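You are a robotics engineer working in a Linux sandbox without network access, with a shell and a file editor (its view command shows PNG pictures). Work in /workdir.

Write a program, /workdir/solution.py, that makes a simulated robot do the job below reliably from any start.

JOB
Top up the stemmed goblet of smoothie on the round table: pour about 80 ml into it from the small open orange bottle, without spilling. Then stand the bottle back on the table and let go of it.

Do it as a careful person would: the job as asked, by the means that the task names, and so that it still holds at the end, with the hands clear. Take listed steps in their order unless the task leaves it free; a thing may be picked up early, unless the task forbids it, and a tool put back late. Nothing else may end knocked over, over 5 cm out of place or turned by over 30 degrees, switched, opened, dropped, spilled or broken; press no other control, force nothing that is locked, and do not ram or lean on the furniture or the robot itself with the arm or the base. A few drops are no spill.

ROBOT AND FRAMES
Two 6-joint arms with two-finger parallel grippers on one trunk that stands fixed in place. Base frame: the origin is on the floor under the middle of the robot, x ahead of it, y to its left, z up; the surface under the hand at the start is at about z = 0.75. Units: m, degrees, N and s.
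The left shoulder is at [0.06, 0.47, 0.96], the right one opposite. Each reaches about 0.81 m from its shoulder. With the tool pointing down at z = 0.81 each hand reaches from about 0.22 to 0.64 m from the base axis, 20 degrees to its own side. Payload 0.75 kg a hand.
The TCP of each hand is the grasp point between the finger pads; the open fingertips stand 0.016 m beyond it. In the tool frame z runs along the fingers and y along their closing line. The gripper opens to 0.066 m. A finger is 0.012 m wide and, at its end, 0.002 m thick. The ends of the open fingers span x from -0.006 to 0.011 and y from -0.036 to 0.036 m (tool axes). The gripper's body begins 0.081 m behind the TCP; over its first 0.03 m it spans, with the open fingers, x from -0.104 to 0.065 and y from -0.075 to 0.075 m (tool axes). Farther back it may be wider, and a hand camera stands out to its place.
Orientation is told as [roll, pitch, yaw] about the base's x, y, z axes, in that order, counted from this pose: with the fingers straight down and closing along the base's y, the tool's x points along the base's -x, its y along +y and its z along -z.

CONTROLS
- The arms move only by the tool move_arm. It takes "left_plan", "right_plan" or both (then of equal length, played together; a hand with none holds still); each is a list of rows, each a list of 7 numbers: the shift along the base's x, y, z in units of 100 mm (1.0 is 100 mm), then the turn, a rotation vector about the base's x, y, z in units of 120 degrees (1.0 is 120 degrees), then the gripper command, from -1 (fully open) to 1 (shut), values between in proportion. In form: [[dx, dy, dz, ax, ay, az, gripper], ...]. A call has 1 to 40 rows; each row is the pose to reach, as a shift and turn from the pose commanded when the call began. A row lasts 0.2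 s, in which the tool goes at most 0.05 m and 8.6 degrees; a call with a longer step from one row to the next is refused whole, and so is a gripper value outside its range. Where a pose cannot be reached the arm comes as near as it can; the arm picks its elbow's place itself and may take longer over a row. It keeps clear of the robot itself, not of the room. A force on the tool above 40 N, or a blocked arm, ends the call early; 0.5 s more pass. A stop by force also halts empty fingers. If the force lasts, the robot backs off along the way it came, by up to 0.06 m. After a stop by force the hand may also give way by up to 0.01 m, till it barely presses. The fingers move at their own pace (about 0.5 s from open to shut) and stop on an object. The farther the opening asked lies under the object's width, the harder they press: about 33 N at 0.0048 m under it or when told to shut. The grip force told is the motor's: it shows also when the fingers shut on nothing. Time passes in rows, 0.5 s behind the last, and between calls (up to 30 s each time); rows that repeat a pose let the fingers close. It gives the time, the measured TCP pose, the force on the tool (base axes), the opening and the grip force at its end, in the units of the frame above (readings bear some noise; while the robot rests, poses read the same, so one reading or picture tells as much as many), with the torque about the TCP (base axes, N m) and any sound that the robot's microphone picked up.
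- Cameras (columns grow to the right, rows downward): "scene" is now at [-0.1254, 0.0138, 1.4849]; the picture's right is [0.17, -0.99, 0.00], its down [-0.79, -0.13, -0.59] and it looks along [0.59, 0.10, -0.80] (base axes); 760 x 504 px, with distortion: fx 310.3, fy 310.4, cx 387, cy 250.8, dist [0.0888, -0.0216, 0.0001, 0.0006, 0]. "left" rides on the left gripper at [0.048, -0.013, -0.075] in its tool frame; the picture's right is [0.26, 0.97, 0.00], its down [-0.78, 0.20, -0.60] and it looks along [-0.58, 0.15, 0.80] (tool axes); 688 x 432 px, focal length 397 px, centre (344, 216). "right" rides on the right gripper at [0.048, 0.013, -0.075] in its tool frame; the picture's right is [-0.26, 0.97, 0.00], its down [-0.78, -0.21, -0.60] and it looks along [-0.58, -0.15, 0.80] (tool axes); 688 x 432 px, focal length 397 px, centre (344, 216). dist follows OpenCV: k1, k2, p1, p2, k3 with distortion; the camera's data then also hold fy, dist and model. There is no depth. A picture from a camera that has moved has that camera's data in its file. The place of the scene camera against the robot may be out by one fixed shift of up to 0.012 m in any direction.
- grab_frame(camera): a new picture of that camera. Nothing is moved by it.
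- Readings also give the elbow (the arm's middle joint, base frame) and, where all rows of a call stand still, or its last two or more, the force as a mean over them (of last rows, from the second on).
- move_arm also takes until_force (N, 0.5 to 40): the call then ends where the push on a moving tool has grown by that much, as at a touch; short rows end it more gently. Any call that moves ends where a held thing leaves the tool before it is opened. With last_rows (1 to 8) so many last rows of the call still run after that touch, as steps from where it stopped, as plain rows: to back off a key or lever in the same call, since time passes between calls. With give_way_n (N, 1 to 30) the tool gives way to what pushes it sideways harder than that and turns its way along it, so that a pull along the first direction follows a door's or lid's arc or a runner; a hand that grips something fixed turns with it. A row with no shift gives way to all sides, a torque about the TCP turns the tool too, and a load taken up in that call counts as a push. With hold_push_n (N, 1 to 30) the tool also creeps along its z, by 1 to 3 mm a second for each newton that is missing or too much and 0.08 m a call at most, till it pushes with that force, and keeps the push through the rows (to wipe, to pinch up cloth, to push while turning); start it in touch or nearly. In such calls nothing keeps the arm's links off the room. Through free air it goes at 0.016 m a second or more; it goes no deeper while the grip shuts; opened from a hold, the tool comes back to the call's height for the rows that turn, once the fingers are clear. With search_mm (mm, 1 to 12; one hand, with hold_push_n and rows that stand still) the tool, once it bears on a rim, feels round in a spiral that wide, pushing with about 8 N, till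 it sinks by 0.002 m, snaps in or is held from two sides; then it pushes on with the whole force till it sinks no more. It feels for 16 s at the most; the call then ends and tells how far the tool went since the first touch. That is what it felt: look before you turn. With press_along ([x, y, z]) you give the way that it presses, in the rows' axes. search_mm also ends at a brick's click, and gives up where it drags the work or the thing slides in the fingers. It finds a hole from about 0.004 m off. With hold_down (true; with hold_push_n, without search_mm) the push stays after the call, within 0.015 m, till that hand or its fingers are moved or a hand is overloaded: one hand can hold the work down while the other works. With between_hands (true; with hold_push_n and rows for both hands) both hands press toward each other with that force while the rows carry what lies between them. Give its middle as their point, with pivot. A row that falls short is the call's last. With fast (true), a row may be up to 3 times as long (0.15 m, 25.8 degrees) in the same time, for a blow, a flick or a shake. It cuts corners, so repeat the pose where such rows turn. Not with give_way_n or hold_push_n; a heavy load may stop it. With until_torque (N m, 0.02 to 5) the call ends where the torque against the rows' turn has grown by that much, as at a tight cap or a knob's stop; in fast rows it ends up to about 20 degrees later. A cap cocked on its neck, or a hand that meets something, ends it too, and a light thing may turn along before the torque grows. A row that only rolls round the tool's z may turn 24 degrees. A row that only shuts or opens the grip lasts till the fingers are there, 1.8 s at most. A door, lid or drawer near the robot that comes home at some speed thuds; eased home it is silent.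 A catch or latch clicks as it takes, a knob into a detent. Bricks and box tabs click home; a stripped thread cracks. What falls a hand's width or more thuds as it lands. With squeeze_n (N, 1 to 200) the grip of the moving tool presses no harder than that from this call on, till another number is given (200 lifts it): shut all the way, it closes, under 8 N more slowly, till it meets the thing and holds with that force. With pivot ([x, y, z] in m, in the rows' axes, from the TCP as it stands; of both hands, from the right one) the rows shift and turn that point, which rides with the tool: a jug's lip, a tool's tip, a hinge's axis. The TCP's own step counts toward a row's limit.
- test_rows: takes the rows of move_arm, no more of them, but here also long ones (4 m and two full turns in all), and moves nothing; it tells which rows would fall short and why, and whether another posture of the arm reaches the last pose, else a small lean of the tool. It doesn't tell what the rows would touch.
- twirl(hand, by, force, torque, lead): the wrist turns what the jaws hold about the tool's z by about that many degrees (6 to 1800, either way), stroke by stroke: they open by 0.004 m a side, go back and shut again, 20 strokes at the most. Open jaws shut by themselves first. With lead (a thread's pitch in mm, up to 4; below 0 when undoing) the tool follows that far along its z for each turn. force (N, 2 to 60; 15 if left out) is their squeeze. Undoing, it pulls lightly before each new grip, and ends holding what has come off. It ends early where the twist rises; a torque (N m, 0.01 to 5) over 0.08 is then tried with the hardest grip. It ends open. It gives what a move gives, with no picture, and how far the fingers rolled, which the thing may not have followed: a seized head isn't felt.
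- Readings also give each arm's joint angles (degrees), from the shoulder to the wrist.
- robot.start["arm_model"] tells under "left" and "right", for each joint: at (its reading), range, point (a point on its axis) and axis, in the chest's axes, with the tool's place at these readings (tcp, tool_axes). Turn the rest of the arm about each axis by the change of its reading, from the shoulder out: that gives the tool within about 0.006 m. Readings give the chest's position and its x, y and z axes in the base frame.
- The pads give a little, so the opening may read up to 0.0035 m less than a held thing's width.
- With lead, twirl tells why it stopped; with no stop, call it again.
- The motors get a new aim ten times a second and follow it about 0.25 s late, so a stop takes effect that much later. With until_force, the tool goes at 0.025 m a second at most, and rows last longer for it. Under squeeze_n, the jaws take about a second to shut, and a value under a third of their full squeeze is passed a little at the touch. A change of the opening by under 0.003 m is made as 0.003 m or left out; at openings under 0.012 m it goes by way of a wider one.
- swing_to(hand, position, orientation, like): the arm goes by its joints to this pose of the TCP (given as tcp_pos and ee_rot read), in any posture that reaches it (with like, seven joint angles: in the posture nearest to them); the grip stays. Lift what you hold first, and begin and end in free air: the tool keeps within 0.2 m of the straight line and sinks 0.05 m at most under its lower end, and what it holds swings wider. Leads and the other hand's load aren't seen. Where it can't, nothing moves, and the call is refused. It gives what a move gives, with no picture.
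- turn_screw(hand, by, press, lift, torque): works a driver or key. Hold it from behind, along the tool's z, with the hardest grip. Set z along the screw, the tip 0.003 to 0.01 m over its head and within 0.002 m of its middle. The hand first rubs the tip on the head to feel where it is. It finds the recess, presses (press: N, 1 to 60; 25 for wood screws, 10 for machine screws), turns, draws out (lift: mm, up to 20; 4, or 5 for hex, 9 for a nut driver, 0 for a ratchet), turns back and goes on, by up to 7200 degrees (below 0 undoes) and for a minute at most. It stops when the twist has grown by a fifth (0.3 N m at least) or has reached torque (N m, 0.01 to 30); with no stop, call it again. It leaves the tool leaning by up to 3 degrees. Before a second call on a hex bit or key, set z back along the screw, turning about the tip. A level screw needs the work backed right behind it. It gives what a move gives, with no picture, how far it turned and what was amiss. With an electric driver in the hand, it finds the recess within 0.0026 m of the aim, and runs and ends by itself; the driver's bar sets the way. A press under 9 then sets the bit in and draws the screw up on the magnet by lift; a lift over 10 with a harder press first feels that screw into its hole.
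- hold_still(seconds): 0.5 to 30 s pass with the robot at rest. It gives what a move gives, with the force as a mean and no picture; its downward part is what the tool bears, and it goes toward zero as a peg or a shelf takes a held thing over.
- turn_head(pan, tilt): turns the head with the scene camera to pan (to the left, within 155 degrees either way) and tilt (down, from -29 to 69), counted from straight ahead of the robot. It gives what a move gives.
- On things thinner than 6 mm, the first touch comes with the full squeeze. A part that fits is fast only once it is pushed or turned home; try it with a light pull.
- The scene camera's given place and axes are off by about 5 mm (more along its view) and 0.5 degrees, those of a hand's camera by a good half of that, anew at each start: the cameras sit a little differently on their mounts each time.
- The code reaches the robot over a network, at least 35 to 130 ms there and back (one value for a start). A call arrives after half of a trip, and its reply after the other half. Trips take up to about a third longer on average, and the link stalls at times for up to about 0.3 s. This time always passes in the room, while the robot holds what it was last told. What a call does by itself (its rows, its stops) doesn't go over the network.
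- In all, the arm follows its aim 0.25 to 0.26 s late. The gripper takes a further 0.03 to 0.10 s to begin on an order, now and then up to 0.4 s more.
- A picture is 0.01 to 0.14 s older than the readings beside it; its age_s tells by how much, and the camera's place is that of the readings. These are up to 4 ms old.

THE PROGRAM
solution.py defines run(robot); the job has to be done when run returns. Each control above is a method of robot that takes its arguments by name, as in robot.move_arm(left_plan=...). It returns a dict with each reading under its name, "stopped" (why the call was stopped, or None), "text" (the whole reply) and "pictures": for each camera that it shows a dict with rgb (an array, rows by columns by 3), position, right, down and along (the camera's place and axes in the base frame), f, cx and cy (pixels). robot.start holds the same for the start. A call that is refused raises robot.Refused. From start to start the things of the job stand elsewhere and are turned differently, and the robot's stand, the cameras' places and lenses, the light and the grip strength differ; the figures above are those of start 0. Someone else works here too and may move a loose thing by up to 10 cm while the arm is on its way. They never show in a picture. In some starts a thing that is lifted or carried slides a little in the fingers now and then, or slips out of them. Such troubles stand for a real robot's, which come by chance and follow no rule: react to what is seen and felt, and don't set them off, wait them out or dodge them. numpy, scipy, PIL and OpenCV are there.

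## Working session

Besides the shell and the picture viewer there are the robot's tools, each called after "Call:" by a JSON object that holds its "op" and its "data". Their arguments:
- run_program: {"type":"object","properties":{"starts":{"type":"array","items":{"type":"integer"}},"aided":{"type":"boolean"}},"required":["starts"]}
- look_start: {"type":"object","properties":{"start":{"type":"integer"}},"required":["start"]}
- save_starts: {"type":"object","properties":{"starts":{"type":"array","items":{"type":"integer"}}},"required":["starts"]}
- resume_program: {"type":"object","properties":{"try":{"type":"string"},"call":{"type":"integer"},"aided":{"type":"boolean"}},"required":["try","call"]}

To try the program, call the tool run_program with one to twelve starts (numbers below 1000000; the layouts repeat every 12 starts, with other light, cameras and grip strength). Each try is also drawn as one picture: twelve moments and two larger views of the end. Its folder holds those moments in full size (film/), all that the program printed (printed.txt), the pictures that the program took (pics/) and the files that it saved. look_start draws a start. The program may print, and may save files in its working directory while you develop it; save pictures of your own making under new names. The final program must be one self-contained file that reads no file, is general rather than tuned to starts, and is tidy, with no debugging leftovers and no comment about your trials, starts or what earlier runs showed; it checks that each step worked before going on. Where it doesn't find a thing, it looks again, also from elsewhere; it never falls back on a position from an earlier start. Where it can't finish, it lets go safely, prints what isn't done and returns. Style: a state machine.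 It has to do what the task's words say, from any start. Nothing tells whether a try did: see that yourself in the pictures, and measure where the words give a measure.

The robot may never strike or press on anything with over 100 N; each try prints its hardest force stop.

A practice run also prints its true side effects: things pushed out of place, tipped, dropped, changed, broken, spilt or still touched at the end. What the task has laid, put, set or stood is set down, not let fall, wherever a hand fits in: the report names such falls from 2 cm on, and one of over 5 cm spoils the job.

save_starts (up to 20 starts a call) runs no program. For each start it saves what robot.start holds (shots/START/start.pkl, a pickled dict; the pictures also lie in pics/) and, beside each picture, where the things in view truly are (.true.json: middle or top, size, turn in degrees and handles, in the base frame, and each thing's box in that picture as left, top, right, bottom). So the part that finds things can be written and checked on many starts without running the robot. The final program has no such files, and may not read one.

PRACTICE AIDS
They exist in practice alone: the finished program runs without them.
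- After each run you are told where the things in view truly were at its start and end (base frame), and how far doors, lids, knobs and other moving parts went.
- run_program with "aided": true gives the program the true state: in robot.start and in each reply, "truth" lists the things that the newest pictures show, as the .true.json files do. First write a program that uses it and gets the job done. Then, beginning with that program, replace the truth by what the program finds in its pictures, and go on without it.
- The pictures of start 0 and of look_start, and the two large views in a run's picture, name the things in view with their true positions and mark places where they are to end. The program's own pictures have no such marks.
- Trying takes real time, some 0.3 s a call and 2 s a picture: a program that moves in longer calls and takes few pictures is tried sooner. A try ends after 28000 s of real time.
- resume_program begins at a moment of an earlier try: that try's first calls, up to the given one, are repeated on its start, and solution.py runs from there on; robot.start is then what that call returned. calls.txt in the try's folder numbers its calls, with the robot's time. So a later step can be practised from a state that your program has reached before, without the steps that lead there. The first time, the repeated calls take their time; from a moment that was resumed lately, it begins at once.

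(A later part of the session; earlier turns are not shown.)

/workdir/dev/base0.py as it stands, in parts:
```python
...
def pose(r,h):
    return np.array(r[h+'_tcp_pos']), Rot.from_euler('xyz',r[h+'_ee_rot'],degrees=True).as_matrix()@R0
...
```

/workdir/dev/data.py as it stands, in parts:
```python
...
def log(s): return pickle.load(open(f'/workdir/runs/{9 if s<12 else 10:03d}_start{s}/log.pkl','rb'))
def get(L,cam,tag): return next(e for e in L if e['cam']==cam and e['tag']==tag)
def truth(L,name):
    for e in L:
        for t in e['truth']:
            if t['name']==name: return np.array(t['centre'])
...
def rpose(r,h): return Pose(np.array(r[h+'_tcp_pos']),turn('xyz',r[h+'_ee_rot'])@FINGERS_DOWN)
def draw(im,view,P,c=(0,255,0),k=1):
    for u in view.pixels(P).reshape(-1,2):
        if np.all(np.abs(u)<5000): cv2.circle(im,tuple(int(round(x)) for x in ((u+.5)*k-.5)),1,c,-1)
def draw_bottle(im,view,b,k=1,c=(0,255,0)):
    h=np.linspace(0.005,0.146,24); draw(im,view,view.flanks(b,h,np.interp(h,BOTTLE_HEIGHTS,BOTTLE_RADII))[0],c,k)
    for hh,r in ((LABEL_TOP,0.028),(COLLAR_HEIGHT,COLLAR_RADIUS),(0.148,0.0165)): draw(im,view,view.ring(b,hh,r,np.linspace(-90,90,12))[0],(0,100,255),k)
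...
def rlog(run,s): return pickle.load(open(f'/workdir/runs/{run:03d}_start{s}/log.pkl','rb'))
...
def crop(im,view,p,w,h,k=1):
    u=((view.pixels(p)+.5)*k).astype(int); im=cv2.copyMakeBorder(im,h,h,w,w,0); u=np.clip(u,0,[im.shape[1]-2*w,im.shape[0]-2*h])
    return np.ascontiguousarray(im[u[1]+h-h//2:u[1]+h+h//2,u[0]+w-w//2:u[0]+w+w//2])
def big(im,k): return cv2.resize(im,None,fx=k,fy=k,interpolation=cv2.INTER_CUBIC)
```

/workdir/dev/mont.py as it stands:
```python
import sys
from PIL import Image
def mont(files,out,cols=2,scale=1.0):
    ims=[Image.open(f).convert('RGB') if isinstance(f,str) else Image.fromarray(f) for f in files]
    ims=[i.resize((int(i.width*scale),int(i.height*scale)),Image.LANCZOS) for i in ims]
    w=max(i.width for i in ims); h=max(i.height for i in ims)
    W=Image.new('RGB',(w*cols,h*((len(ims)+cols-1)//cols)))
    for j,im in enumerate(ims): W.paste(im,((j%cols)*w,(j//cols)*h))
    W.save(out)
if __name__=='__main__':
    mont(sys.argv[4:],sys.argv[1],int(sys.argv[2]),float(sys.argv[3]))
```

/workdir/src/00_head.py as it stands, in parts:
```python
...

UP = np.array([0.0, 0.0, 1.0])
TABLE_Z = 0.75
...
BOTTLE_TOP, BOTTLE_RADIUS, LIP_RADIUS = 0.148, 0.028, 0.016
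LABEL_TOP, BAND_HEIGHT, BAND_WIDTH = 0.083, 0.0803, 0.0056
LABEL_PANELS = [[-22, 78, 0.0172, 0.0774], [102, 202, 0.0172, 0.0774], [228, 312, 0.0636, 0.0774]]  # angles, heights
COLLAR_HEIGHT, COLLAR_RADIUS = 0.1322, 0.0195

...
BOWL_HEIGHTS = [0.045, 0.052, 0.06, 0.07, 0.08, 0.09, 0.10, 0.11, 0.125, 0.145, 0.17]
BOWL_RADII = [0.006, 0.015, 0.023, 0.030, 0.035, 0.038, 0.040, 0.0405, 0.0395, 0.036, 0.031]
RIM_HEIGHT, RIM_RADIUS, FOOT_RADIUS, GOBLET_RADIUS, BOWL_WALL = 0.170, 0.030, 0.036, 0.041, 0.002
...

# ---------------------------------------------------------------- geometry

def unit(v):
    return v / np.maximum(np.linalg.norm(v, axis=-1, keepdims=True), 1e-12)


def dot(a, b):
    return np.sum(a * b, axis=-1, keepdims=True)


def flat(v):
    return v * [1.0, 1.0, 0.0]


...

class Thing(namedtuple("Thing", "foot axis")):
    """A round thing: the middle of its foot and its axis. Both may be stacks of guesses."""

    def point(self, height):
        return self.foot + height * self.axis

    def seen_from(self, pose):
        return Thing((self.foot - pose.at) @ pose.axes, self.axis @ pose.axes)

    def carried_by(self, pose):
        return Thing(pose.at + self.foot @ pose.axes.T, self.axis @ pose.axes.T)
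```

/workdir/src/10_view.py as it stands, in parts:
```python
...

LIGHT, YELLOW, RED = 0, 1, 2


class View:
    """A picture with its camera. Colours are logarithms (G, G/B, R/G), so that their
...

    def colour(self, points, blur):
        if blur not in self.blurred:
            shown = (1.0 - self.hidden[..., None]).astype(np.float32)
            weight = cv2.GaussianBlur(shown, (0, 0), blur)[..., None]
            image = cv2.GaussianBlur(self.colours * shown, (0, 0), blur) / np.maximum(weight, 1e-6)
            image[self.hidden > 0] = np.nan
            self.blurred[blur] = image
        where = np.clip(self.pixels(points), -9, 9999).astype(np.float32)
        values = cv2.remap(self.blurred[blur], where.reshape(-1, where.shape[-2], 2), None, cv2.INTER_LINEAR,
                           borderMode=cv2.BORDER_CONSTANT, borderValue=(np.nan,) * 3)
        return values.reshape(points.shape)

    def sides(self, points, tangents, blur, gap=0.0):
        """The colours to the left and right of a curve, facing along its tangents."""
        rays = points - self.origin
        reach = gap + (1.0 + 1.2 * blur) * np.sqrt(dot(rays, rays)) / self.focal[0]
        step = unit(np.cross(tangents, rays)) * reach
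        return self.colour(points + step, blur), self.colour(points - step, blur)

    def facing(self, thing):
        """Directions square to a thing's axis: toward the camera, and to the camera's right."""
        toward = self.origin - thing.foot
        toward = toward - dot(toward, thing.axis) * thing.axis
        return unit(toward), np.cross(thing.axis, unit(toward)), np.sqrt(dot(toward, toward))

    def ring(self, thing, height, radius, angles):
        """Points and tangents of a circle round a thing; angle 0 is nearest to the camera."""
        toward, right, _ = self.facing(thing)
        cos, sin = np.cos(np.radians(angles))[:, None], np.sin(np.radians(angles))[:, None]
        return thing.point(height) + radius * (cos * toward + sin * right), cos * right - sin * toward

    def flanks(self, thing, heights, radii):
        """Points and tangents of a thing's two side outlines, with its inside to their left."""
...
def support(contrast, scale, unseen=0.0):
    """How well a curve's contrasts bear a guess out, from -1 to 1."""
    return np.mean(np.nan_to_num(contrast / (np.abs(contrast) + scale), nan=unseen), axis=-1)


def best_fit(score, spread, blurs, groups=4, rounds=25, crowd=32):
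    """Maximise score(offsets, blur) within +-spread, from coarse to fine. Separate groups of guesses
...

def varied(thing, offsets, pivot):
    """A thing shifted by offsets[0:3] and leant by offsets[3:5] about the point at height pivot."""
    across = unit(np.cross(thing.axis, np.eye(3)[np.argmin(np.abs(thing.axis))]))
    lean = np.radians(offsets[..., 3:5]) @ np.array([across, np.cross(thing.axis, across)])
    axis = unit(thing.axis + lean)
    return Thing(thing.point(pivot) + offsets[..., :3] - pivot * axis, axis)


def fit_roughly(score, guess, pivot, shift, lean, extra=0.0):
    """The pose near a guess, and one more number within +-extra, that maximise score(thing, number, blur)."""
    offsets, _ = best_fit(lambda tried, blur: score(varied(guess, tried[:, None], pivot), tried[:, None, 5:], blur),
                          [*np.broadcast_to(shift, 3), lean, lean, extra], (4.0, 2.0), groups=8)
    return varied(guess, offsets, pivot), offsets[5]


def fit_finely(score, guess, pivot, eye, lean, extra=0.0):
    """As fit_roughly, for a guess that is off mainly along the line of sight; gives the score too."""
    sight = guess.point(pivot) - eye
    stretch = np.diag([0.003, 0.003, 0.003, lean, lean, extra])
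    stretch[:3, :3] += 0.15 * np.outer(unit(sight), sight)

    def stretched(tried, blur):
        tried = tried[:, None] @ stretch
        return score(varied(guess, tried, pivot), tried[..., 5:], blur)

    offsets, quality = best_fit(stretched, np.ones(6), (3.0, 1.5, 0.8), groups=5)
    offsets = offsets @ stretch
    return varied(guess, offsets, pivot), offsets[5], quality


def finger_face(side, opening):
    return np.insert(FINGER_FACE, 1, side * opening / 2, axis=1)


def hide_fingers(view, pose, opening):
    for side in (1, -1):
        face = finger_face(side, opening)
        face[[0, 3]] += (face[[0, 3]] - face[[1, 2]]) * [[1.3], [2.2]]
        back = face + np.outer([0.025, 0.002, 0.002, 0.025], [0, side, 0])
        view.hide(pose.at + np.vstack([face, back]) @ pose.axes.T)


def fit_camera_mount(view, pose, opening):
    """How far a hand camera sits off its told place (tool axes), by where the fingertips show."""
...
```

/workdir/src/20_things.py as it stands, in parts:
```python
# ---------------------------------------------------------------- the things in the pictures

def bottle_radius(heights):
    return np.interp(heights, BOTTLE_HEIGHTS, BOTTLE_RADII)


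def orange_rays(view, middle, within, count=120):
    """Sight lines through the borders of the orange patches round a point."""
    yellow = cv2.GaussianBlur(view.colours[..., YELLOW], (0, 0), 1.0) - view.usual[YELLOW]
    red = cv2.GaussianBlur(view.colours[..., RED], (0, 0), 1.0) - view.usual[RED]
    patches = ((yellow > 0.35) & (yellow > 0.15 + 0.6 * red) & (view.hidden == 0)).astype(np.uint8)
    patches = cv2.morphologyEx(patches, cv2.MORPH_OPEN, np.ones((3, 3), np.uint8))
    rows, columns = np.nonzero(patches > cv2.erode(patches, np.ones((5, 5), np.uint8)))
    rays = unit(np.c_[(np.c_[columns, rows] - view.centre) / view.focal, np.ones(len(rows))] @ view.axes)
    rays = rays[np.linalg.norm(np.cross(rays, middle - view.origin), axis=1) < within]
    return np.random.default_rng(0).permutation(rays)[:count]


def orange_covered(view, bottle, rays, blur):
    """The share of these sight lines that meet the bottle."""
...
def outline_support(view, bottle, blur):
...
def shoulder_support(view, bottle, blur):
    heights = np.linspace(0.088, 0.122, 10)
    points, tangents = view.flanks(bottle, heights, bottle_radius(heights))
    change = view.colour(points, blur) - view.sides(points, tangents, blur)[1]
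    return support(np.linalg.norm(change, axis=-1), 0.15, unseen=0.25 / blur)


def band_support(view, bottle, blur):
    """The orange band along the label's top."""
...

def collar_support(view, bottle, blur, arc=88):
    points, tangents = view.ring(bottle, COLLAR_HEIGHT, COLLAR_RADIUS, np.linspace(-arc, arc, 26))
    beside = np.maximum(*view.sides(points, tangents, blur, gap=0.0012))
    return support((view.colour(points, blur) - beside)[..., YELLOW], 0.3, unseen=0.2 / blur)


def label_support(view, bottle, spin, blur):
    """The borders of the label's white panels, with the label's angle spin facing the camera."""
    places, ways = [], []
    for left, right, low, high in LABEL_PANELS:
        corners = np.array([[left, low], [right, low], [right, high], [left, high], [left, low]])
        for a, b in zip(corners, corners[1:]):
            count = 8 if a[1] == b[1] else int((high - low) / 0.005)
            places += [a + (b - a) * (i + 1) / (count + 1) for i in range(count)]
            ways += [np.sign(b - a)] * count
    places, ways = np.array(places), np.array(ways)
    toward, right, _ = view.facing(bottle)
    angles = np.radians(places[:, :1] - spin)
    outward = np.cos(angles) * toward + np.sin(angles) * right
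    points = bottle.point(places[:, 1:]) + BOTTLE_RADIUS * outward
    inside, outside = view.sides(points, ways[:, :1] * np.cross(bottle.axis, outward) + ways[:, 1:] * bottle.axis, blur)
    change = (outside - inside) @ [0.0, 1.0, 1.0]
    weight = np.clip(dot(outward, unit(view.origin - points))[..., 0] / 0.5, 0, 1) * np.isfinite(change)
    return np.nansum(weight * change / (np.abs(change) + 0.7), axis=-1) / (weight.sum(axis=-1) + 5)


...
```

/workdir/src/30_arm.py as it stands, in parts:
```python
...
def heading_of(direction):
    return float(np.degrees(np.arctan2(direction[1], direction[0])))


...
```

View /tmp/a.png

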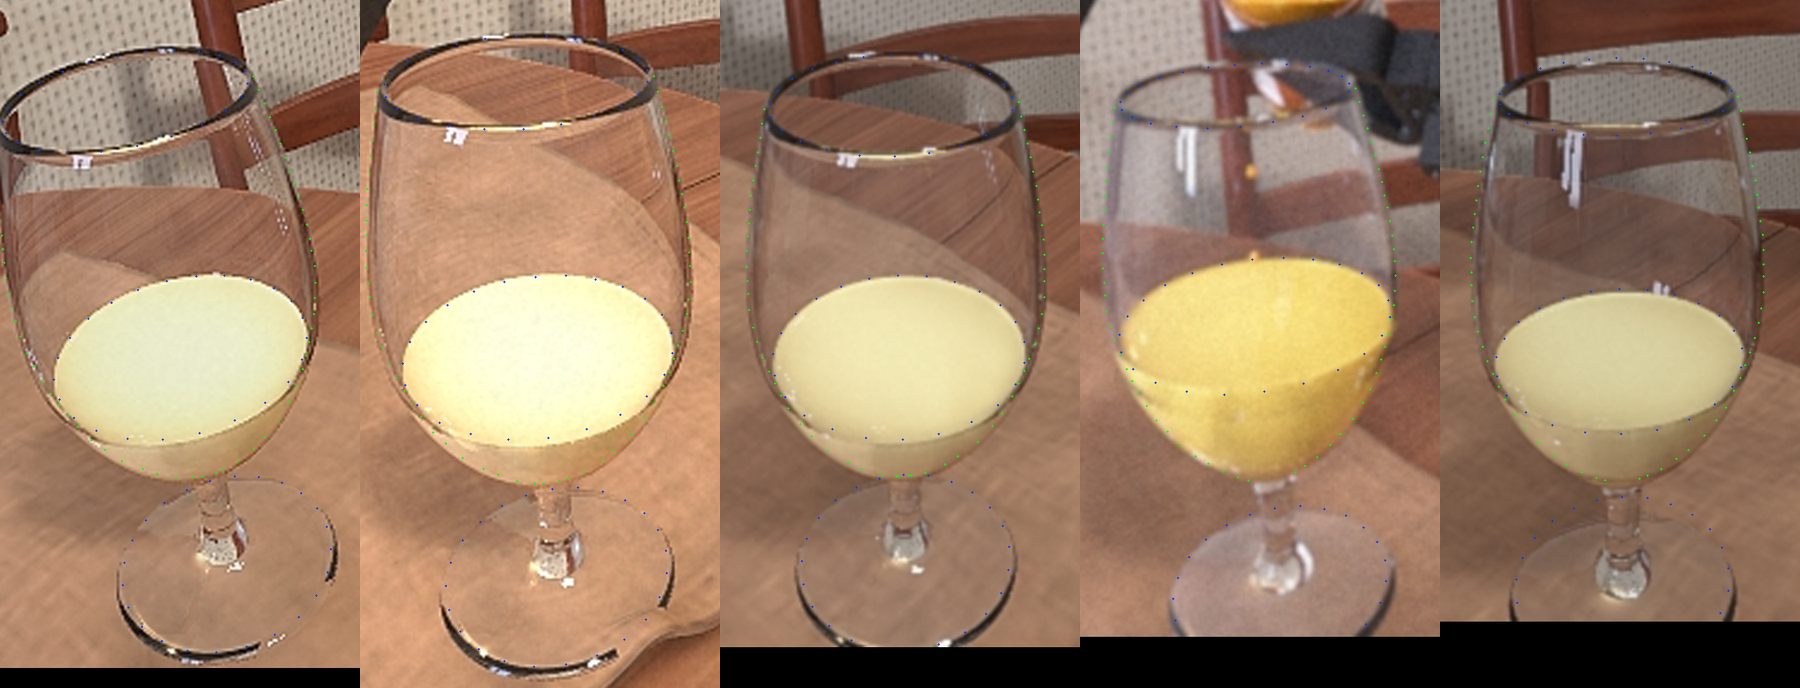

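```bash
cd /workdir && cp -r src /workdir/dev/src_v1 && python3 - <<'E'
p='/workdir/src/00_head.py'; s=open(p).read()
a=s.index('BOWL_RADII'); b=s.index('# ------',a)
s=s[:a]+'''BOWL_RADII = [0.0065, 0.014, 0.0216, 0.0292, 0.0344, 0.0381, 0.0403, 0.0412, 0.0405, 0.0374, 0.032]
RIM_HEIGHT, RIM_RADIUS, FOOT_RADIUS, GOBLET_RADIUS, BOWL_WALL = 0.169, 0.0307, 0.0345, 0.041, 0.0012
USUAL_LEVEL = 0.09
LID_HEIGHT, LID_RADIUS = 0.015, 0.021


'''+s[b:]
a=s.index('class Thing')
s=s[:a]+'''class Thing(namedtuple("Thing", "foot axis front", defaults=(UP, AHEAD))):
    """A round thing: the middle of its foot, its axis and the way it faces. Each may be a stack of guesses."""

    def point(self, height):
        return self.foot + height * self.axis

    def shifted(self, by):
        return self._replace(foot=self.foot + by)

    def seen_from(self, pose):
        return Thing((self.foot - pose.at) @ pose.axes, self.axis @ pose.axes, self.front @ pose.axes)

    def carried_by(self, pose):
        return Thing(pose.at + pose.axes @ self.foot, pose.axes @ self.axis, pose.axes @ self.front)
'''
s=s.replace('UP = np.array([0.0, 0.0, 1.0])','AHEAD, UP = np.array([1.0, 0.0, 0.0]), np.array([0.0, 0.0, 1.0])')
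open(p,'w').write(s)

p='/workdir/src/10_view.py'; s=open(p).read()
a=s.index('def varied'); b=s.index('def finger_face')
s=s[:a]+'''def varied(thing, offsets, pivot):
    """A thing shifted by offsets[0:3], leant by offsets[3:5] about the point at height pivot and spun by offsets[5]."""
    across = unit(np.cross(thing.axis, thing.front))
    axis = unit(thing.axis + np.radians(offsets[..., 3:5]) @ np.array([across, np.cross(thing.axis, across)]))
    front, spin = unit(thing.front - dot(thing.front, axis) * axis), np.radians(offsets[..., 5:6])
    return Thing(thing.point(pivot) + offsets[..., :3] - pivot * axis, axis,
                 np.cos(spin) * front + np.sin(spin) * np.cross(axis, front))


def fit(score, guess, pivot, blurs, shift, lean, sight=np.zeros(3), spin=0.0, extra=0.0, **effort):
    """The thing near a guess, and one more number, that maximise score(thing, number, blur); and that score.
    The thing may be off by shift to any side, and farther by the vector sight."""
    limits = np.diag([*np.broadcast_to(shift, 3), lean, lean, spin, extra])
    limits[:3, :3] += np.outer(unit(sight), sight)

    def likely(tried, blur):
        offsets = tried[:, None] @ limits
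        return score(varied(guess, offsets, pivot), offsets[..., 6:], blur) - 0.01 * np.sum(tried[:, :5] ** 2, axis=1)

    best, quality = best_fit(likely, np.ones(7), blurs, **effort)
    return varied(guess, best @ limits, pivot), best[6] * extra, quality


def find_on_table(score, height):
    """The upright thing anywhere within reach that maximises score(thing, blur), and that score."""
    def best_of(xs, ys, blur):
        feet = np.array([[x, y, height] for x in xs for y in ys])
        scores = score(Thing(feet[:, None]), blur)
        return [(feet[i], scores[i]) for i in np.argsort(-scores)[:8]]

    near = np.arange(-0.008, 0.0081, 0.001)
    rough = best_of(np.arange(0.17, 0.85, 0.006), np.arange(-0.35, 0.42, 0.006), 1.0)
    foot, quality = max((best_of(x + near, y + near, 0.5)[0] for (x, y, _), _ in rough), key=lambda found: found[1])
    return Thing(foot), float(quality)


'''+s[b:]
s=s.replace('''        toward, right, _ = self.facing(thing)
        cos, sin''','''        toward, right, _ = self.facing(thing)
        cos, sin''')
open(p,'w').write(s)

p='/workdir/src/20_things.py'; s=open(p).read()
s=s.replace('the things in the pictures','the bottle in the pictures')
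a=s.index('def label_support')
s=s[:a]+'''def panel_borders():
    """Places (angle, height) along the borders of the label's white panels, and the way the border runs there."""
    places, ways = [], []
    for left, right, low, high in LABEL_PANELS:
        corners = np.array([[left, low], [right, low], [right, high], [left, high], [left, low]])
        for a, b in zip(corners, corners[1:]):
            count = 8 if a[1] == b[1] else int((high - low) / 0.005)
            places += [a + (b - a) * (i + 1) / (count + 1) for i in range(count)]
            ways += [np.sign(b - a)] * count
    return np.array(places), np.array(ways)


PANEL_PLACES, PANEL_WAYS = panel_borders()


def label_support(view, bottle, blur):
    angles = np.radians(PANEL_PLACES[:, :1])
    outward = np.cos(angles) * bottle.front + np.sin(angles) * np.cross(bottle.axis, bottle.front)
    points = bottle.point(PANEL_PLACES[:, 1:]) + BOTTLE_RADIUS * outward
    tangents = PANEL_WAYS[:, :1] * np.cross(bottle.axis, outward) + PANEL_WAYS[:, 1:] * bottle.axis
    change = np.subtract(*view.sides(points, tangents, blur)) @ [0.0, -1.0, -1.0]
    weight = np.clip(dot(outward, unit(view.origin - points))[..., 0] / 0.5, 0, 1) * np.isfinite(change)
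    return np.nansum(weight * change / (np.abs(change) + 0.7), axis=-1) / (weight.sum(axis=-1) + 5)


def shape_support(view, bottle, blur):
    return (0.38 * outline_support(view, bottle, blur) + 0.12 * shoulder_support(view, bottle, blur)
            + 0.25 * band_support(view, bottle, blur) + 0.25 * collar_support(view, bottle, blur))


def track_bottle(view, guess, shift, lean, depth=0.0):
    """The bottle close to a guess in a view from the side, and how well it fits.
    Its distance may be off by the share depth."""
    def score(bottle, _, blur):
        return 0.5 * shape_support(view, bottle, blur) + 0.5 * label_support(view, bottle, blur)

    bottle, _, quality = fit(score, guess, LABEL_TOP, (4.0, 2.0, 1.0), shift, lean,
                             depth * (guess.point(LABEL_TOP) - view.origin), spin=20.0)
    return bottle, quality


def fit_bottle(view, guess, shift, lean):
    """As track_bottle, for a rough guess that doesn't know which way the label faces."""
    rays = orange_rays(view, guess.point(BOTTLE_TOP / 2), BOTTLE_TOP / 2 + np.max(shift) / 2)

    def score(bottle, _, blur):
        return 0.8 * shape_support(view, bottle, blur) + 0.2 * orange_covered(view, bottle, rays, blur)

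    rough = fit(score, guess, LABEL_TOP, (4.0, 2.0), shift, lean, groups=8)[0]
    spun = varied(rough, np.outer(np.arange(0.0, 360.0, 3.0), np.eye(6)[5])[:, None], LABEL_TOP)
    scores = label_support(view, spun, 6.0)
    peaks = [i for i in np.argsort(-scores) if scores[i] == np.roll(scores, 8 - i)[:17].max()][:3]
    bottle, _ = max((track_bottle(view, rough._replace(front=spun.front[i, 0]), 0.004, 6.0, 0.15) for i in peaks),
                    key=lambda found: found[1])
    return track_bottle(view, bottle, 0.004, 5.0, 0.1)


def bottle_from_afar(view, bottle, blur):
    """An orange patch of the bottle's width, with the collar above it."""
    heights = np.linspace(0.01, 0.095, 10)
    body = np.concatenate([view.ring(bottle, height, 0.018, np.array([-80, 0, 80]))[0] for height in heights], axis=-2)
    orange = view.colour(body, blur) - view.usual
    orange = np.minimum(orange[..., YELLOW] - 0.4, 3 * orange[..., RED]).clip(-0.05)
    beside = view.colour(view.flanks(bottle, heights, bottle_radius(heights) + 0.012)[0], blur) - view.usual
    return (0.35 * support(orange, 0.3, unseen=0.2) - 0.3 * support((beside[..., YELLOW] - 0.4).clip(0), 0.3)
            + 0.4 * collar_support(view, bottle, blur, arc=173) + 0.25 * outline_support(view, bottle, max(blur, 1.0)))


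def lid_from_afar(view, lid, blur):
    inside, outside = (view.colour(view.ring(lid, LID_HEIGHT, share * LID_RADIUS, np.arange(0, 360, 30))[0], blur)
                       for share in (0.6, 2.0))
    return support(np.minimum((inside - outside)[..., YELLOW], 2 * (outside - inside)[..., RED]), 0.3)
'''
open('/workdir/src/20_bottle.py','w').write(s)
import os; os.remove(p)
E
cat > src/22_goblet.py <<'E'
# ---------------------------------------------------------------- the goblet in the pictures

SMOOTHIE = np.array([0.5, 0.5, -1.0])  # brighter, yellower and less red than the table and the mats


def bowl_radius(heights):
    return np.interp(heights, BOWL_HEIGHTS, BOWL_RADII)


def volume_between(low, high):
    return 1e6 * np.pi * np.mean((bowl_radius(np.linspace(low, high, 50)) - BOWL_WALL) ** 2) * (high - low)


def rim_support(view, goblet, blur):
    """The rim is a thin line, mostly dark, that differs from what lies on both its sides."""
    points, tangents = view.ring(goblet, RIM_HEIGHT, RIM_RADIUS, np.arange(0, 360, 9))
    line = view.colour(points, blur)
    inner, outer = (line - side for side in view.sides(points, tangents, blur, gap=0.0005))
    return support(np.sqrt(np.maximum(dot(inner, outer)[..., 0], 0)), 0.15, unseen=0.15 / blur)


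def edge_support(view, points, tangents, blur):
    change = np.subtract(*view.sides(points, tangents, blur))
    return support(np.linalg.norm(change, axis=-1), 0.15, unseen=0.3 / blur)


def surface_support(view, goblet, level, blur):
    """The edge of the smoothie's surface, on the far side, where it is clearest."""
    points, tangents = view.ring(goblet, level, bowl_radius(level) - BOWL_WALL, np.arange(75, 290, 6))
    return support(np.subtract(*view.sides(points, tangents, blur)) @ SMOOTHIE, 0.6)


def smoothie_support(view, goblet, level, blur):
    """The smoothie as a pale patch that stands out from all round it."""
    inside, outside = (view.colour(view.ring(goblet, height, radius, np.arange(0, 360, 30))[0], blur) @ SMOOTHIE
                       for height, radius in ((level, 0.022), (level - 0.008, 0.06)))
    return support(np.sort(inside - outside)[..., :9], 0.3)


def goblet_support(view, goblet, level, blur):
    low, high = np.linspace(0.05, 0.078, 12), np.linspace(0.11, 0.166, 14)
    underside = np.subtract(*view.sides(*view.flanks(goblet, low, bowl_radius(low)), blur)) @ SMOOTHIE
    return (0.25 * surface_support(view, goblet, level, blur) + 0.15 * smoothie_support(view, goblet, level, blur)
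            + 0.24 * rim_support(view, goblet, blur) + 0.12 * support(underside, 0.15)
            + 0.12 * edge_support(view, *view.flanks(goblet, high, bowl_radius(high)), blur)
            + 0.12 * edge_support(view, *view.ring(goblet, 0.002, FOOT_RADIUS, np.arange(0, 360, 9)), blur))


def fit_goblet(view, guess, level, shift):
    """The goblet near a guess in a close view, and how well it fits."""
    def score(goblet, rise, blur):
        return goblet_support(view, goblet, level + rise, blur)

    rough = fit(score, guess, level, (4.0, 2.0), shift, 12.0, extra=0.015, groups=6)[0]
    goblet, _, quality = fit(score, rough, level, (2.0, 1.2, 0.8), 0.005, 6.0,
                             0.1 * (rough.point(level) - view.origin), extra=0.015, groups=6)
    return goblet, quality


def read_level(view, goblet):
    """The height of the smoothie above the goblet's foot, and how clearly it shows."""
    levels = np.arange(0.06, 0.15, 0.0001)
    scores = surface_support(view, goblet, levels[:, None, None], 1.0)
    return levels[np.argmax(scores)], float(np.max(scores))


def goblet_from_afar(view, goblet, level, blur):
    return (0.35 * smoothie_support(view, goblet, level, blur) + 0.25 * surface_support(view, goblet, level, blur)
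            + 0.4 * rim_support(view, goblet, blur))
E
cd dev; cat > s1.py <<'E'
from data import *
ims=[]
for s in range(24):
    L=log(s); e=get(L,'scene','survey'); v=View(e['pic']); t=time.time()
    v.hide(np.array([[x,y,.833] for x in (0,.165) for y in (-.4,.4)]))
    b,qb=find_on_table(lambda t,bl:bottle_from_afar(v,t,bl),.75); g,qg=find_on_table(lambda t,bl:goblet_from_afar(v,t,.089,bl),.752)
    def hide(t,h,r): v.hide(np.vstack([v.ring(t,x,r,np.arange(0,360,30))[0] for x in (0,h)]))
    hide(b,.148,.028); hide(g,.17,.041); l,ql=find_on_table(lambda t,bl:lid_from_afar(v,t,bl),.75); t=time.time()-t
    v.hidden[:]=0; v.hide(np.array([[x,y,.833] for x in (0,.165) for y in (-.4,.4)])); h0=v.hidden.copy(); hide(b,.148,.028); b2,qb2=find_on_table(lambda t,bl:bottle_from_afar(v,t,bl),.75)
    v.hidden[:]=h0; hide(g,.17,.041); g2,qg2=find_on_table(lambda t,bl:goblet_from_afar(v,t,.089,bl),.752)
    print(s,*[f"{(x.foot-truth(L,n))[:2]*1000} {q:.2f}" for x,n,q in ((b,'smoothie bottle',qb),(g,'goblet',qg),(l,'lid',ql))],f'second {qb2:.2f} {qg2:.2f} {t:.1f}s')
E
python3 s1.py
```

```text
0 [25. 11.] 0.36 [-1.  8.] 0.50 [-1.  3.] 0.53 second 0.32 0.34 0.9s
1 [43. -6.] 0.36 [ 13. -12.] 0.51 [  0. -13.] 0.55 second 0.33 0.32 0.8s
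2 [35.  1.] 0.40 [ 0. 10.] 0.56 [-5.  2.] 0.60 second 0.37 0.31 0.8s
3 [28. -3.] 0.37 [-2.  2.] 0.51 [-12.   1.] 0.57 second 0.32 0.32 1.0s
4 [24.  5.] 0.36 [-16.   7.] 0.49 [-13.  -4.] 0.57 second 0.34 0.31 0.8s
5 [19. -1.] 0.36 [-17.   4.] 0.52 [-13.   0.] 0.65 second 0.33 0.32 0.9s
6 [28.  2.] 0.33 [-12.   6.] 0.57 [-13.  -3.] 0.60 second 0.32 0.32 0.9s
7 [29. -5.] 0.36 [-9. -1.] 0.52 [-4. -5.] 0.64 second 0.36 0.29 0.8s
8 [20.  9.] 0.32 [ 0. -2.] 0.56 [-1. -4.] 0.45 second 0.34 0.35 0.8s
9 [22.  3.] 0.30 [-19.   5.] 0.54 [-17.   1.] 0.64 second 0.32 0.33 0.9s
10 [26. 11.] 0.28 [-7. 12.] 0.55 [-18.   4.] 0.41 second 0.34 0.34 0.9s
11 [24. -6.] 0.40 [-13.  -1.] 0.59 [-17.  -8.] 0.64 second 0.34 0.34 0.8s
12 [21.  2.] 0.38 [-5. -1.] 0.54 [-7. -7.] 0.59 second 0.33 0.35 0.8s
13 [ 26. -12.] 0.30 [-20. -12.] 0.56 [-16. -21.] 0.50 second 0.32 0.32 0.8s
14 [49. -5.] 0.36 [11.  1.] 0.54 [13. -2.] 0.64 second 0.37 0.28 0.9s
15 [ 33. -12.] 0.37 [-2. -9.] 0.45 [-2. -8.] 0.62 second 0.32 0.29 0.8s
16 [29. 10.] 0.36 [-18.  12.] 0.54 [-8.  3.] 0.59 second 0.36 0.32 0.8s
17 [16.  3.] 0.35 [-1.  7.] 0.56 [-11.   3.] 0.62 second 0.32 0.30 0.8s
18 [37.  2.] 0.37 [0. 1.] 0.55 [ 1. -2.] 0.58 second 0.32 0.31 0.8s
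19 [23. -6.] 0.37 [-12.  -4.] 0.57 [-6. -6.] 0.65 second 0.35 0.30 0.8s
20 [4. 5.] 0.36 [-27.   0.] 0.52 [-25. -11.] 0.55 second 0.34 0.35 0.8s
21 [17. -5.] 0.37 [-26.  -5.] 0.57 [-21. -10.] 0.59 second 0.32 0.37 0.8s
22 [34. -3.] 0.36 [ 5. -3.] 0.52 [-6. -5.] 0.58 second 0.35 0.36 0.9s
23 [42.  0.] 0.37 [7. 1.] 0.53 [3. 0.] 0.64 second 0.34 0.33 0.8s
```

```bash
cd /workdir/dev; cat > t1.py <<'E'
from data import *
from multiprocessing import Pool
cv2.setNumThreads(1)
def one(s):
    L=log(s); B=truth(L,'smoothie bottle'); out=[]
    for tag in ('far','near'):
        e=get(L,'right',tag); v=View(e['pic']); P=rpose(e['r'],'right'); t=time.time()
        if tag=='far': m,qm=fit_camera_mount(v,P,0.0662)
        v.origin=v.origin+P.axes@m; hide_fingers(v,P,0.066)
        g=Thing(B-[0,0,0.074]); b,q=fit_bottle(v,g,[0.06,0.06,0.035],12) if tag=='far' else track_bottle(v,b,0.01,5,0.1)
        out+=[(b.point(0.075)-g.point(0.075))*1000,np.degrees(b.axis[:2]),round(q,2),round((heading_of(b.front)-[t for t in e['truth'] if 'bottle' in t['name']][0]['yaw']+180)%360-180),'||']
    return [s,*out,round(time.time()-t,2)]
for o in Pool(2).map(one,[s for s in range(24) if s%12!=8]): print(*o)
E
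OMP_NUM_THREADS=1 python3 t1.py
```

```text
0 [-9.8  2.4  2.6] [1.9 1.5] 0.6 124 || [-10.5   0.6   2.7] [1.8 1. ] 0.54 124 || 0.6
1 [-7.3 10.8 -9.8] [4.1 0.7] 0.48 0 || [-10.3  12.3  -7.7] [4.3 0.7] 0.44 1 || 0.6
2 [-11.4  10.9  14.4] [ 1.9 -2.2] 0.51 2 || [-13.4   9.7  14. ] [ 1.3 -3.4] 0.5 2 || 0.61
3 [-9.   9.1  5.4] [-1.6  2.8] 0.51 2 || [-6.   8.9  7.8] [-3.5  1.2] 0.46 1 || 0.57
4 [3.7 0.7 4.1] [1.4 0.1] 0.53 1 || [ 2.  -0.9  4.9] [ 0.5 -0.4] 0.51 0 || 0.56
5 [ -2.4   4.7 -10. ] [-0.5  2.7] 0.54 6 || [-3.9  3.3 -7.3] [-0.8  3.5] 0.48 3 || 0.55
6 [-3.   4.8 -6.5] [2.4 1.8] 0.54 0 || [-4.9  4.3 -3.3] [2.5 2.1] 0.49 1 || 0.56
7 [1.2 1.6 1.5] [ 2.  -0.2] 0.56 1 || [1.1 2.  2.2] [ 0.4 -1.1] 0.51 0 || 0.57
9 [ 26.8 -30.2  12.2] [ 3.5 -4.4] 0.56 -7 || [ 23.4 -32.6  11.3] [ 3.4 -4.3] 0.48 -7 || 0.58
10 [-16.9  16.1   9.5] [-1.3  0.2] 0.52 2 || [-19.5  12.9   8.8] [-1.4 -0.3] 0.44 4 || 0.56
11 [ 2.4  3.3 -3.5] [-1.   1.1] 0.51 -5 || [ 1.8  2.2 -3.5] [-1.   2.2] 0.48 -5 || 0.57
12 [-10.    4.6   2.7] [2.1 0.3] 0.52 3 || [-9.8  1.6  3.6] [1.9 0.5] 0.54 -1 || 0.58
13 [ -8.1   9.4 -10.9] [4.8 2.2] 0.54 0 || [-11.7  10.2  -8.6] [4.8 1.8] 0.5 1 || 0.57
14 [-11.1  11.2  14. ] [ 1.5 -2.3] 0.5 2 || [-13.1   9.1  13.5] [ 1.6 -2.8] 0.5 2 || 0.52
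15 [-9.6  9.   2.9] [-2.   3.6] 0.52 2 || [-6.1  9.8  7.2] [-3.8  1.8] 0.48 0 || 0.52
16 [3.2 0.2 3.7] [ 1.2 -0. ] 0.52 1 || [4.  1.4 5.8] [-0.4 -1.5] 0.49 -1 || 0.57
17 [  0.7   8.  -11.9] [-1.6  3.7] 0.52 2 || [-1.5  8.  -7.5] [-1.   3.6] 0.48 2 || 0.54
18 [-5.3  0.9 -5.3] [2.5 2.3] 0.54 0 || [-4.1  3.3 -2.5] [0.9 0.4] 0.49 -1 || 0.58
19 [ 2.5  1.8 -0.9] [1.6 0.4] 0.55 0 || [2.4 2.9 1.3] [ 0.8 -0.9] 0.52 -1 || 0.57
21 [ 26.6 -30.5  11.6] [ 2.9 -4.5] 0.47 -130 || [ 23.1 -33.   10.9] [ 3.2 -3.9] 0.45 -131 || 0.56
22 [-17.   15.7  10. ] [-1.3  0.3] 0.53 3 || [-20.4  11.9   8.4] [-1.2  0.2] 0.43 4 || 0.52
23 [ 4.9  6.8 -4.4] [-3.7  0.3] 0.5 -10 || [ 3.4  4.1 -3.1] [-1.6  1.5] 0.48 -6 || 0.54
```

```bash
cd /workdir/dev; cat > s2.py <<'E'
from data import *
ims=[];i2=[]
for s in (0,1,4,8,9,10,13,20):
    L=log(s); e=get(L,'scene','survey'); v=View(e['pic']); B=truth(L,'smoothie bottle')
    ims.append(big(crop(e['pic']['rgb'],v,B,44,80),4)); c=v.colours-v.usual
    i2.append(big(crop(np.clip(c[...,[1,1,1]]*150+30,0,255).astype(np.uint8),v,B,44,80),4))
    print(np.round(v.usual,2).tolist(),np.round(v.colour(np.array([[B+[0,.07,-.074]]]),3).ravel(),2).tolist())
mont(ims+i2,'/tmp/a.png',8,1)
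E
python3 s2.py
```

```text
[4.769999980926514, 0.03999999910593033, 0.03999999910593033] [4.900000095367432, 0.23999999463558197, 0.36000001430511475]
[4.679999828338623, 0.05999999865889549, 0.10000000149011612] [4.809999942779541, 0.25, 0.4099999964237213]
[4.619999885559082, 0.09000000357627869, 0.07999999821186066] [4.659999847412109, 0.28999999165534973, 0.41999998688697815]
[4.809999942779541, 0.07000000029802322, 0.07999999821186066] [4.599999904632568, 0.09000000357627869, 0.20000000298023224]
[4.570000171661377, 0.019999999552965164, 0.029999999329447746] [4.710000038146973, 0.17000000178813934, 0.3400000035762787]
[4.659999847412109, 0.10999999940395355, 0.10000000149011612] [4.820000171661377, 0.30000001192092896, 0.4099999964237213]
[4.639999866485596, 0.05000000074505806, 0.05999999865889549] [4.829999923706055, 0.23999999463558197, 0.3700000047683716]
[4.630000114440918, 0.07999999821186066, 0.05000000074505806] [4.690000057220459, 0.2800000011920929, 0.3799999952316284]
```

View /tmp/a.png

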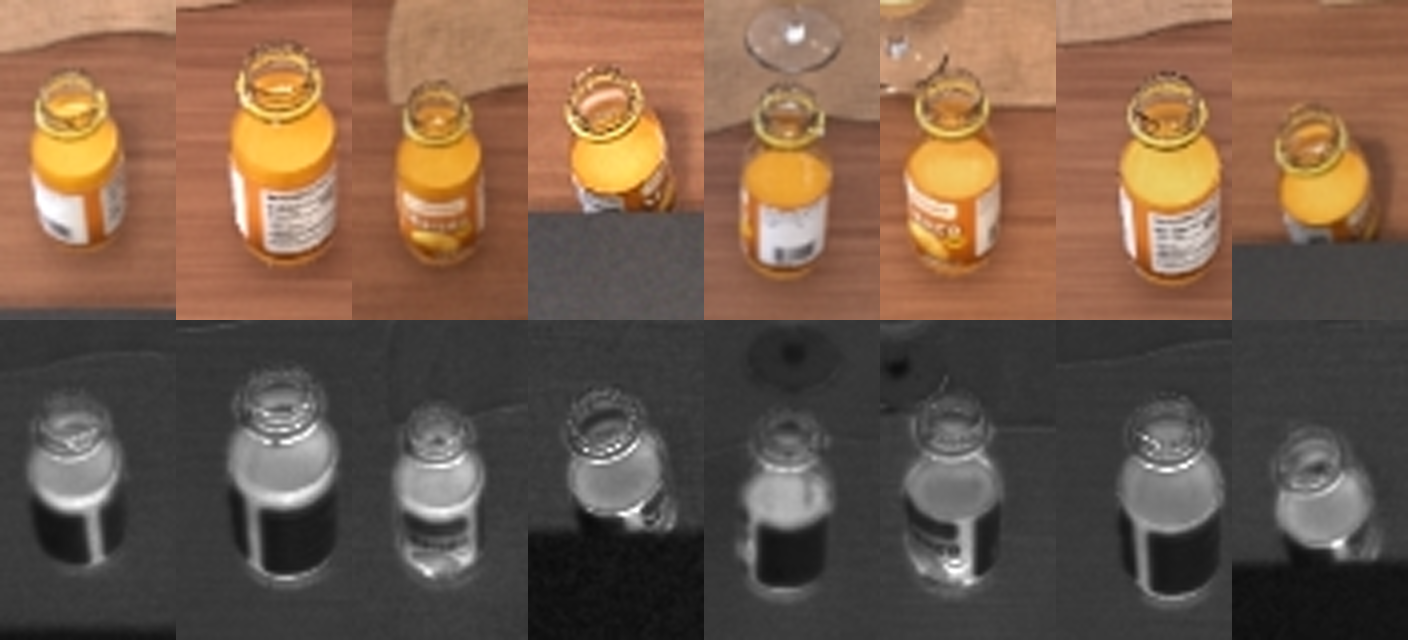

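```bash
cd /workdir && python3 - <<'E'
p='/workdir/src/20_bottle.py'; s=open(p).read()
a=s.index('def bottle_from_afar'); b=s.index('def lid_from_afar')
s=s[:a]+'''def mouth_support(view, bottle, blur):
    """The collar as it shows from the mouth's side: a ring that is paler than the juice and the room."""
    points, tangents = view.ring(bottle, COLLAR_HEIGHT, COLLAR_TOP_RADIUS, np.linspace(-150, 150, 40))
    beside = np.maximum(*(side @ PALE_YELLOW for side in view.sides(points, tangents, blur, gap=0.0008)))
    return support(view.colour(points, blur) @ PALE_YELLOW - beside, 0.3)


def bottle_from_afar(view, bottle, blur):
    """From above: an orange disc within the label's top, and the collar over it."""
    around = np.arange(-135, 136, 27)
    inside, outside = (view.colour(view.ring(bottle, LABEL_TOP, radius, around)[0], blur) for radius in (0.02, 0.038))
    orange = np.minimum((inside - outside)[..., YELLOW], 3 * (inside - view.usual)[..., RED])
    return (0.45 * support(orange, 0.3) + 0.35 * mouth_support(view, bottle, blur)
            + 0.2 * outline_support(view, bottle, 1.0))


'''+s[b:]
s=s.replace("def collar_support(view, bottle, blur, arc=88):","def collar_support(view, bottle, blur):").replace("np.linspace(-arc, arc, 26)","np.linspace(-88, 88, 26)")
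open(p,'w').write(s)
p='/workdir/src/22_goblet.py'; s=open(p).read()
s=s.replace('''SMOOTHIE = np.array([0.5, 0.5, -1.0])  # brighter, yellower and less red than the table and the mats


''','').replace('SMOOTHIE','PALE_YELLOW').replace('unseen=0.15 / blur)','unseen=0.1 / max(blur, 1))')
open(p,'w').write(s)
p='/workdir/src/10_view.py'; s=open(p).read()
s=s.replace('LIGHT, YELLOW, RED = 0, 1, 2\n','LIGHT, YELLOW, RED = 0, 1, 2\nPALE_YELLOW = np.array([0.5, 0.5, -1.0])  # weights of the three: bright, yellow and not red\n')
open(p,'w').write(s)
p='/workdir/src/00_head.py'; s=open(p).read()
s=s.replace('COLLAR_HEIGHT, COLLAR_RADIUS = 0.1322, 0.0195','COLLAR_HEIGHT, COLLAR_RADIUS, COLLAR_TOP_RADIUS = 0.1322, 0.0195, 0.0187')
open(p,'w').write(s)
E
cd dev; python3 s1.py
```

```text
0 [1. 7.] 0.47 [-1.  8.] 0.50 [-1.  3.] 0.53 second 0.25 0.34 0.8s
1 [ 5. -9.] 0.55 [ 13. -12.] 0.51 [  0. -13.] 0.55 second 0.21 0.32 0.7s
2 [0. 6.] 0.56 [ 0. 10.] 0.56 [-5.  2.] 0.60 second 0.29 0.31 0.7s
3 [-6.  2.] 0.49 [-2.  2.] 0.51 [-12.   1.] 0.57 second 0.30 0.32 0.8s
4 [-8.  3.] 0.50 [-16.   7.] 0.49 [-13.  -4.] 0.57 second 0.26 0.31 0.8s
5 [-13.   5.] 0.45 [-17.   4.] 0.52 [-13.   0.] 0.65 second 0.28 0.32 0.8s
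6 [-7.  4.] 0.55 [-12.   6.] 0.57 [-13.  -3.] 0.60 second 0.24 0.32 0.8s
7 [-6. -1.] 0.53 [-9. -1.] 0.52 [-4. -5.] 0.64 second 0.28 0.29 0.9s
8 [2. 1.] 0.46 [ 0. -2.] 0.56 [-1. -4.] 0.45 second 0.25 0.35 0.9s
9 [-14.   5.] 0.57 [-19.   5.] 0.54 [-17.   1.] 0.64 second 0.25 0.31 0.8s
10 [-8. 11.] 0.53 [-7. 12.] 0.55 [-18.   4.] 0.41 second 0.22 0.34 0.8s
11 [-11.  -3.] 0.53 [-13.  -1.] 0.59 [-17.  -8.] 0.64 second 0.30 0.31 0.8s
12 [-4. -3.] 0.49 [-5. -1.] 0.54 [-7. -7.] 0.59 second 0.27 0.35 0.8s
13 [-11. -13.] 0.46 [-20. -12.] 0.56 [-16. -21.] 0.50 second 0.23 0.32 0.8s
14 [12.  0.] 0.57 [11.  1.] 0.54 [13. -2.] 0.64 second 0.28 0.28 0.8s
15 [ 0. -6.] 0.53 [-2. -9.] 0.45 [-2. -8.] 0.62 second 0.32 0.29 0.8s
16 [-6.  6.] 0.52 [-18.  12.] 0.54 [-8.  3.] 0.59 second 0.25 0.32 0.7s
17 [-3.  5.] 0.54 [-1.  7.] 0.56 [-11.   3.] 0.62 second 0.28 0.30 0.9s
18 [2. 2.] 0.54 [0. 1.] 0.55 [ 1. -2.] 0.58 second 0.29 0.31 0.8s
19 [-11.  -1.] 0.54 [-12.  -4.] 0.57 [-6. -6.] 0.65 second 0.29 0.30 0.8s
20 [-19.  -5.] 0.36 [-27.   0.] 0.52 [-25. -11.] 0.55 second 0.26 0.35 0.9s
21 [-18.  -3.] 0.54 [-26.  -5.] 0.57 [-21. -10.] 0.59 second 0.24 0.33 0.8s
22 [-3. -2.] 0.54 [ 5. -3.] 0.52 [-6. -5.] 0.58 second 0.23 0.33 0.8s
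23 [5. 4.] 0.52 [7. 1.] 0.53 [3. 0.] 0.64 second 0.28 0.31 0.8s
```

```bash
cd /workdir && python3 - <<'E'
p='/workdir/src/20_bottle.py'; s=open(p).read()
s=s.replace('''    return (0.45 * support(orange, 0.3) + 0.35 * mouth_support(view, bottle, blur)
            + 0.2 * outline_support(view, bottle, 1.0))
''','''    return support(orange, 0.3) * (0.5 + 0.7 * mouth_support(view, bottle, blur) + 0.4 * outline_support(view, bottle, 1.0))
''')
s=s.replace('''def bottle_from_afar''','''def fit_mouth(view, guess, shift, depth, lean):
    """The bottle near a guess, tipped toward the camera, and how well it fits."""
    rays = orange_rays(view, guess.point(LABEL_TOP), BOTTLE_TOP / 2 + shift)

    def score(bottle, _, blur):
        return (0.5 * mouth_support(view, bottle, blur) + 0.15 * outline_support(view, bottle, blur)
                + 0.1 * shoulder_support(view, bottle, blur) + 0.25 * orange_covered(view, bottle, rays, blur))

    bottle, _, _ = fit(score, guess, COLLAR_HEIGHT, (2.5, 1.5, 0.8), shift, lean,
                       depth * unit(guess.point(COLLAR_HEIGHT) - view.origin), groups=8 if shift > 0.02 else 4)
    return bottle, float(mouth_support(view, bottle, 0.8))


def bottle_from_afar''')
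s=s.replace('''def orange_rays''','''def lip_of(bottle):
    """The lowest point of a tipped bottle's mouth."""
    return bottle.point(BOTTLE_TOP) + LIP_RADIUS * unit(bottle.axis[2] * bottle.axis - UP)


def orange_rays''')
open(p,'w').write(s)
p='/workdir/src/10_view.py'; s=open(p).read()
s=s.replace('''    def colour(self''','''    def hide_thing(self, thing, height, radius):
        self.hide(np.vstack([self.ring(thing, end, radius, np.arange(0, 360, 20))[0] for end in (0.0, height)]))

    def colour(self''')
open(p,'w').write(s)
E
cd dev; cat > m1.py <<'E'
from data import *
L=rlog(12,1); ims=[]
e=get(rlog(11,1),'left','over'); v=View(e['pic']); hide_fingers(v,rpose(e['r'],'left'),.066); G=truth(L,'goblet'); g,q=fit_goblet(v,Thing(G-[0,0,.085]),.089,.07); l0=read_level(v,g)[0]; print(g,q,l0)
ax=np.array([-np.cos(.21),0,-np.sin(.21)]); held=Thing(np.array([-.004,0,-.003])-0.072*ax,ax,np.array([0,1.,0])); rng=np.random.default_rng(0)
for e in L:
    if e['cam']!='left': continue
    v=View(e['pic']); hide_fingers(v,rpose(e['r'],'left'),.066); l,ql=read_level(v,g); v.hide_thing(g,l+.005,.045)
    T=[t for t in e['truth'] if 'bottle' in t['name']][0]; b=held.carried_by(rpose(e['r'],'right')); a=unit(flat(b.axis))*np.sin(np.radians(T['tilt']))+UP*np.cos(np.radians(T['tilt']))
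    true=np.array(T['centre'])+.0582*a-G-.084*UP; t=time.time()
    guess=b.shifted(g.point(.169)+true-b.point(.1322)+rng.normal(0,.015,3)); f,q=fit_mouth(v,guess,.045,.03,10)
    d=f.point(.1322)-g.point(.169)-true; u=unit(flat(G-v.origin))
    print(e['tag'],np.array([d@u,d@np.cross(UP,u),d[2]])*1000,round(q,2),np.degrees(f.axis-b.axis),round(time.time()-t,2),round(volume_between(l0,l),1),round(ql,2))
    im=big(e['pic']['rgb'],3); draw_bottle(im,v,f,3); draw(im,v,v.ring(f,.1322,.0187,np.arange(0,360,20))[0],(255,0,255),3); ims.append(crop(im,v,f.point(.1),330,380,3))
mont(ims[::3],'/tmp/a.png',5,1)
E
python3 m1.py
```

```text
Thing(foot=array([ 0.7, -0.1,  0.7]), axis=array([ 0., -0.,  1.]), front=array([ 1.,  0., -0.])) 0.5142665954628255 0.09000000000000086
pre [-8.7 -0.4  0.7] 0.29 [-1.1 -3.8  1.7] 0.73 -1.3 0.43
45 [-12.   -1.    1.9] 0.3 [-0.8 -4.8  2.9] 0.72 -5.1 0.31
50 [-14.5  -1.3   1.9] 0.29 [-0.6 -5.5  4.1] 0.72 -5.5 0.34
50 [10.4  1.8 -2.6] 0.22 [ 1.5 -2.1  2.9] 0.74 -5.1 0.33
54 [16.7  3.  -4.3] 0.19 [-0.2 -1.6  1.5] 0.72 -2.6 0.41
54 [15.2  2.4 -4.5] 0.18 [ 1.7 -1.9  3.2] 0.72 -3.0 0.42
57 [-3.1  1.6  0.5] 0.24 [-2.9 -1.8 -0.6] 0.72 -2.6 0.42
57 [-4.6  1.2  1.5] 0.28 [-2.6 -2.5  0.5] 0.73 -2.6 0.42
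60 [-6.6  0.4  0.6] 0.24 [-1.5 -2.8  2.2] 0.72 -2.1 0.42
60 [-1.9  0.9 -0. ] 0.23 [-0.9 -2.3  2.1] 0.69 -2.1 0.41
62 [-8.1  0.   1.3] 0.24 [-1.8 -3.2  2.5] 0.7 1.7 0.41
62 [11.6  1.6 -2.3] 0.18 [-0.4 -2.9  3.6] 0.7 1.7 0.41
64 [13.9  2.5 -3. ] 0.18 [-0.7 -3.1  3.7] 0.71 1.7 0.41
64 [-5.3  1.   1.1] 0.22 [-1.  -3.3  3.6] 0.71 2.1 0.41
66 [27.3  4.5 -5.1] 0.09 [-5.1 -4.5  0.4] 0.71 1.3 0.41
66 [-5.8  1.4  1.1] 0.19 [-0.8 -3.1  3.9] 0.73 0.4 0.41
68 [-4.1  1.  -0.1] 0.15 [-0.5 -3.1  4.7] 0.7 0.0 0.41
68 [37.6  5.5 -4.1] 0.1 [-3.5 -7.7  7.2] 0.69 0.0 0.41
70 [-8.3  0.8  1.2] 0.1 [-0.4 -3.3  5.4] 0.71 4.3 0.41
70 [48.1  8.2 -5.1] 0.12 [-4.1 -5.8  4.6] 0.71 9.1 0.41
72 [24.4  4.  -4.3] 0.07 [-6.2 -7.9  4.6] 0.7 11.7 0.41
72 [25.8  4.4 -4.8] 0.07 [-5.9 -7.4  4.4] 0.69 17.1 0.41
74 [45.6  7.4 -4.8] 0.11 [-4.3 -7.2  7.3] 0.69 23.9 0.42
74 [-33.3 -16.7   1. ] 0.08 [ 7.7  5.9 -4.2] 0.69 32.6 0.42
76 [15.   2.7 -3.3] 0.09 [-4.3 -6.4  6.7] 0.69 39.2 0.42
76 [ 1.9  2.3 -1.2] 0.14 [-2.7 -0.9 -4.3] 0.68 48.3 0.43
back [-13.   -0.5   0.6] 0.29 [ 0.4 -5.2  4. ] 0.69 44.4 0.44
```

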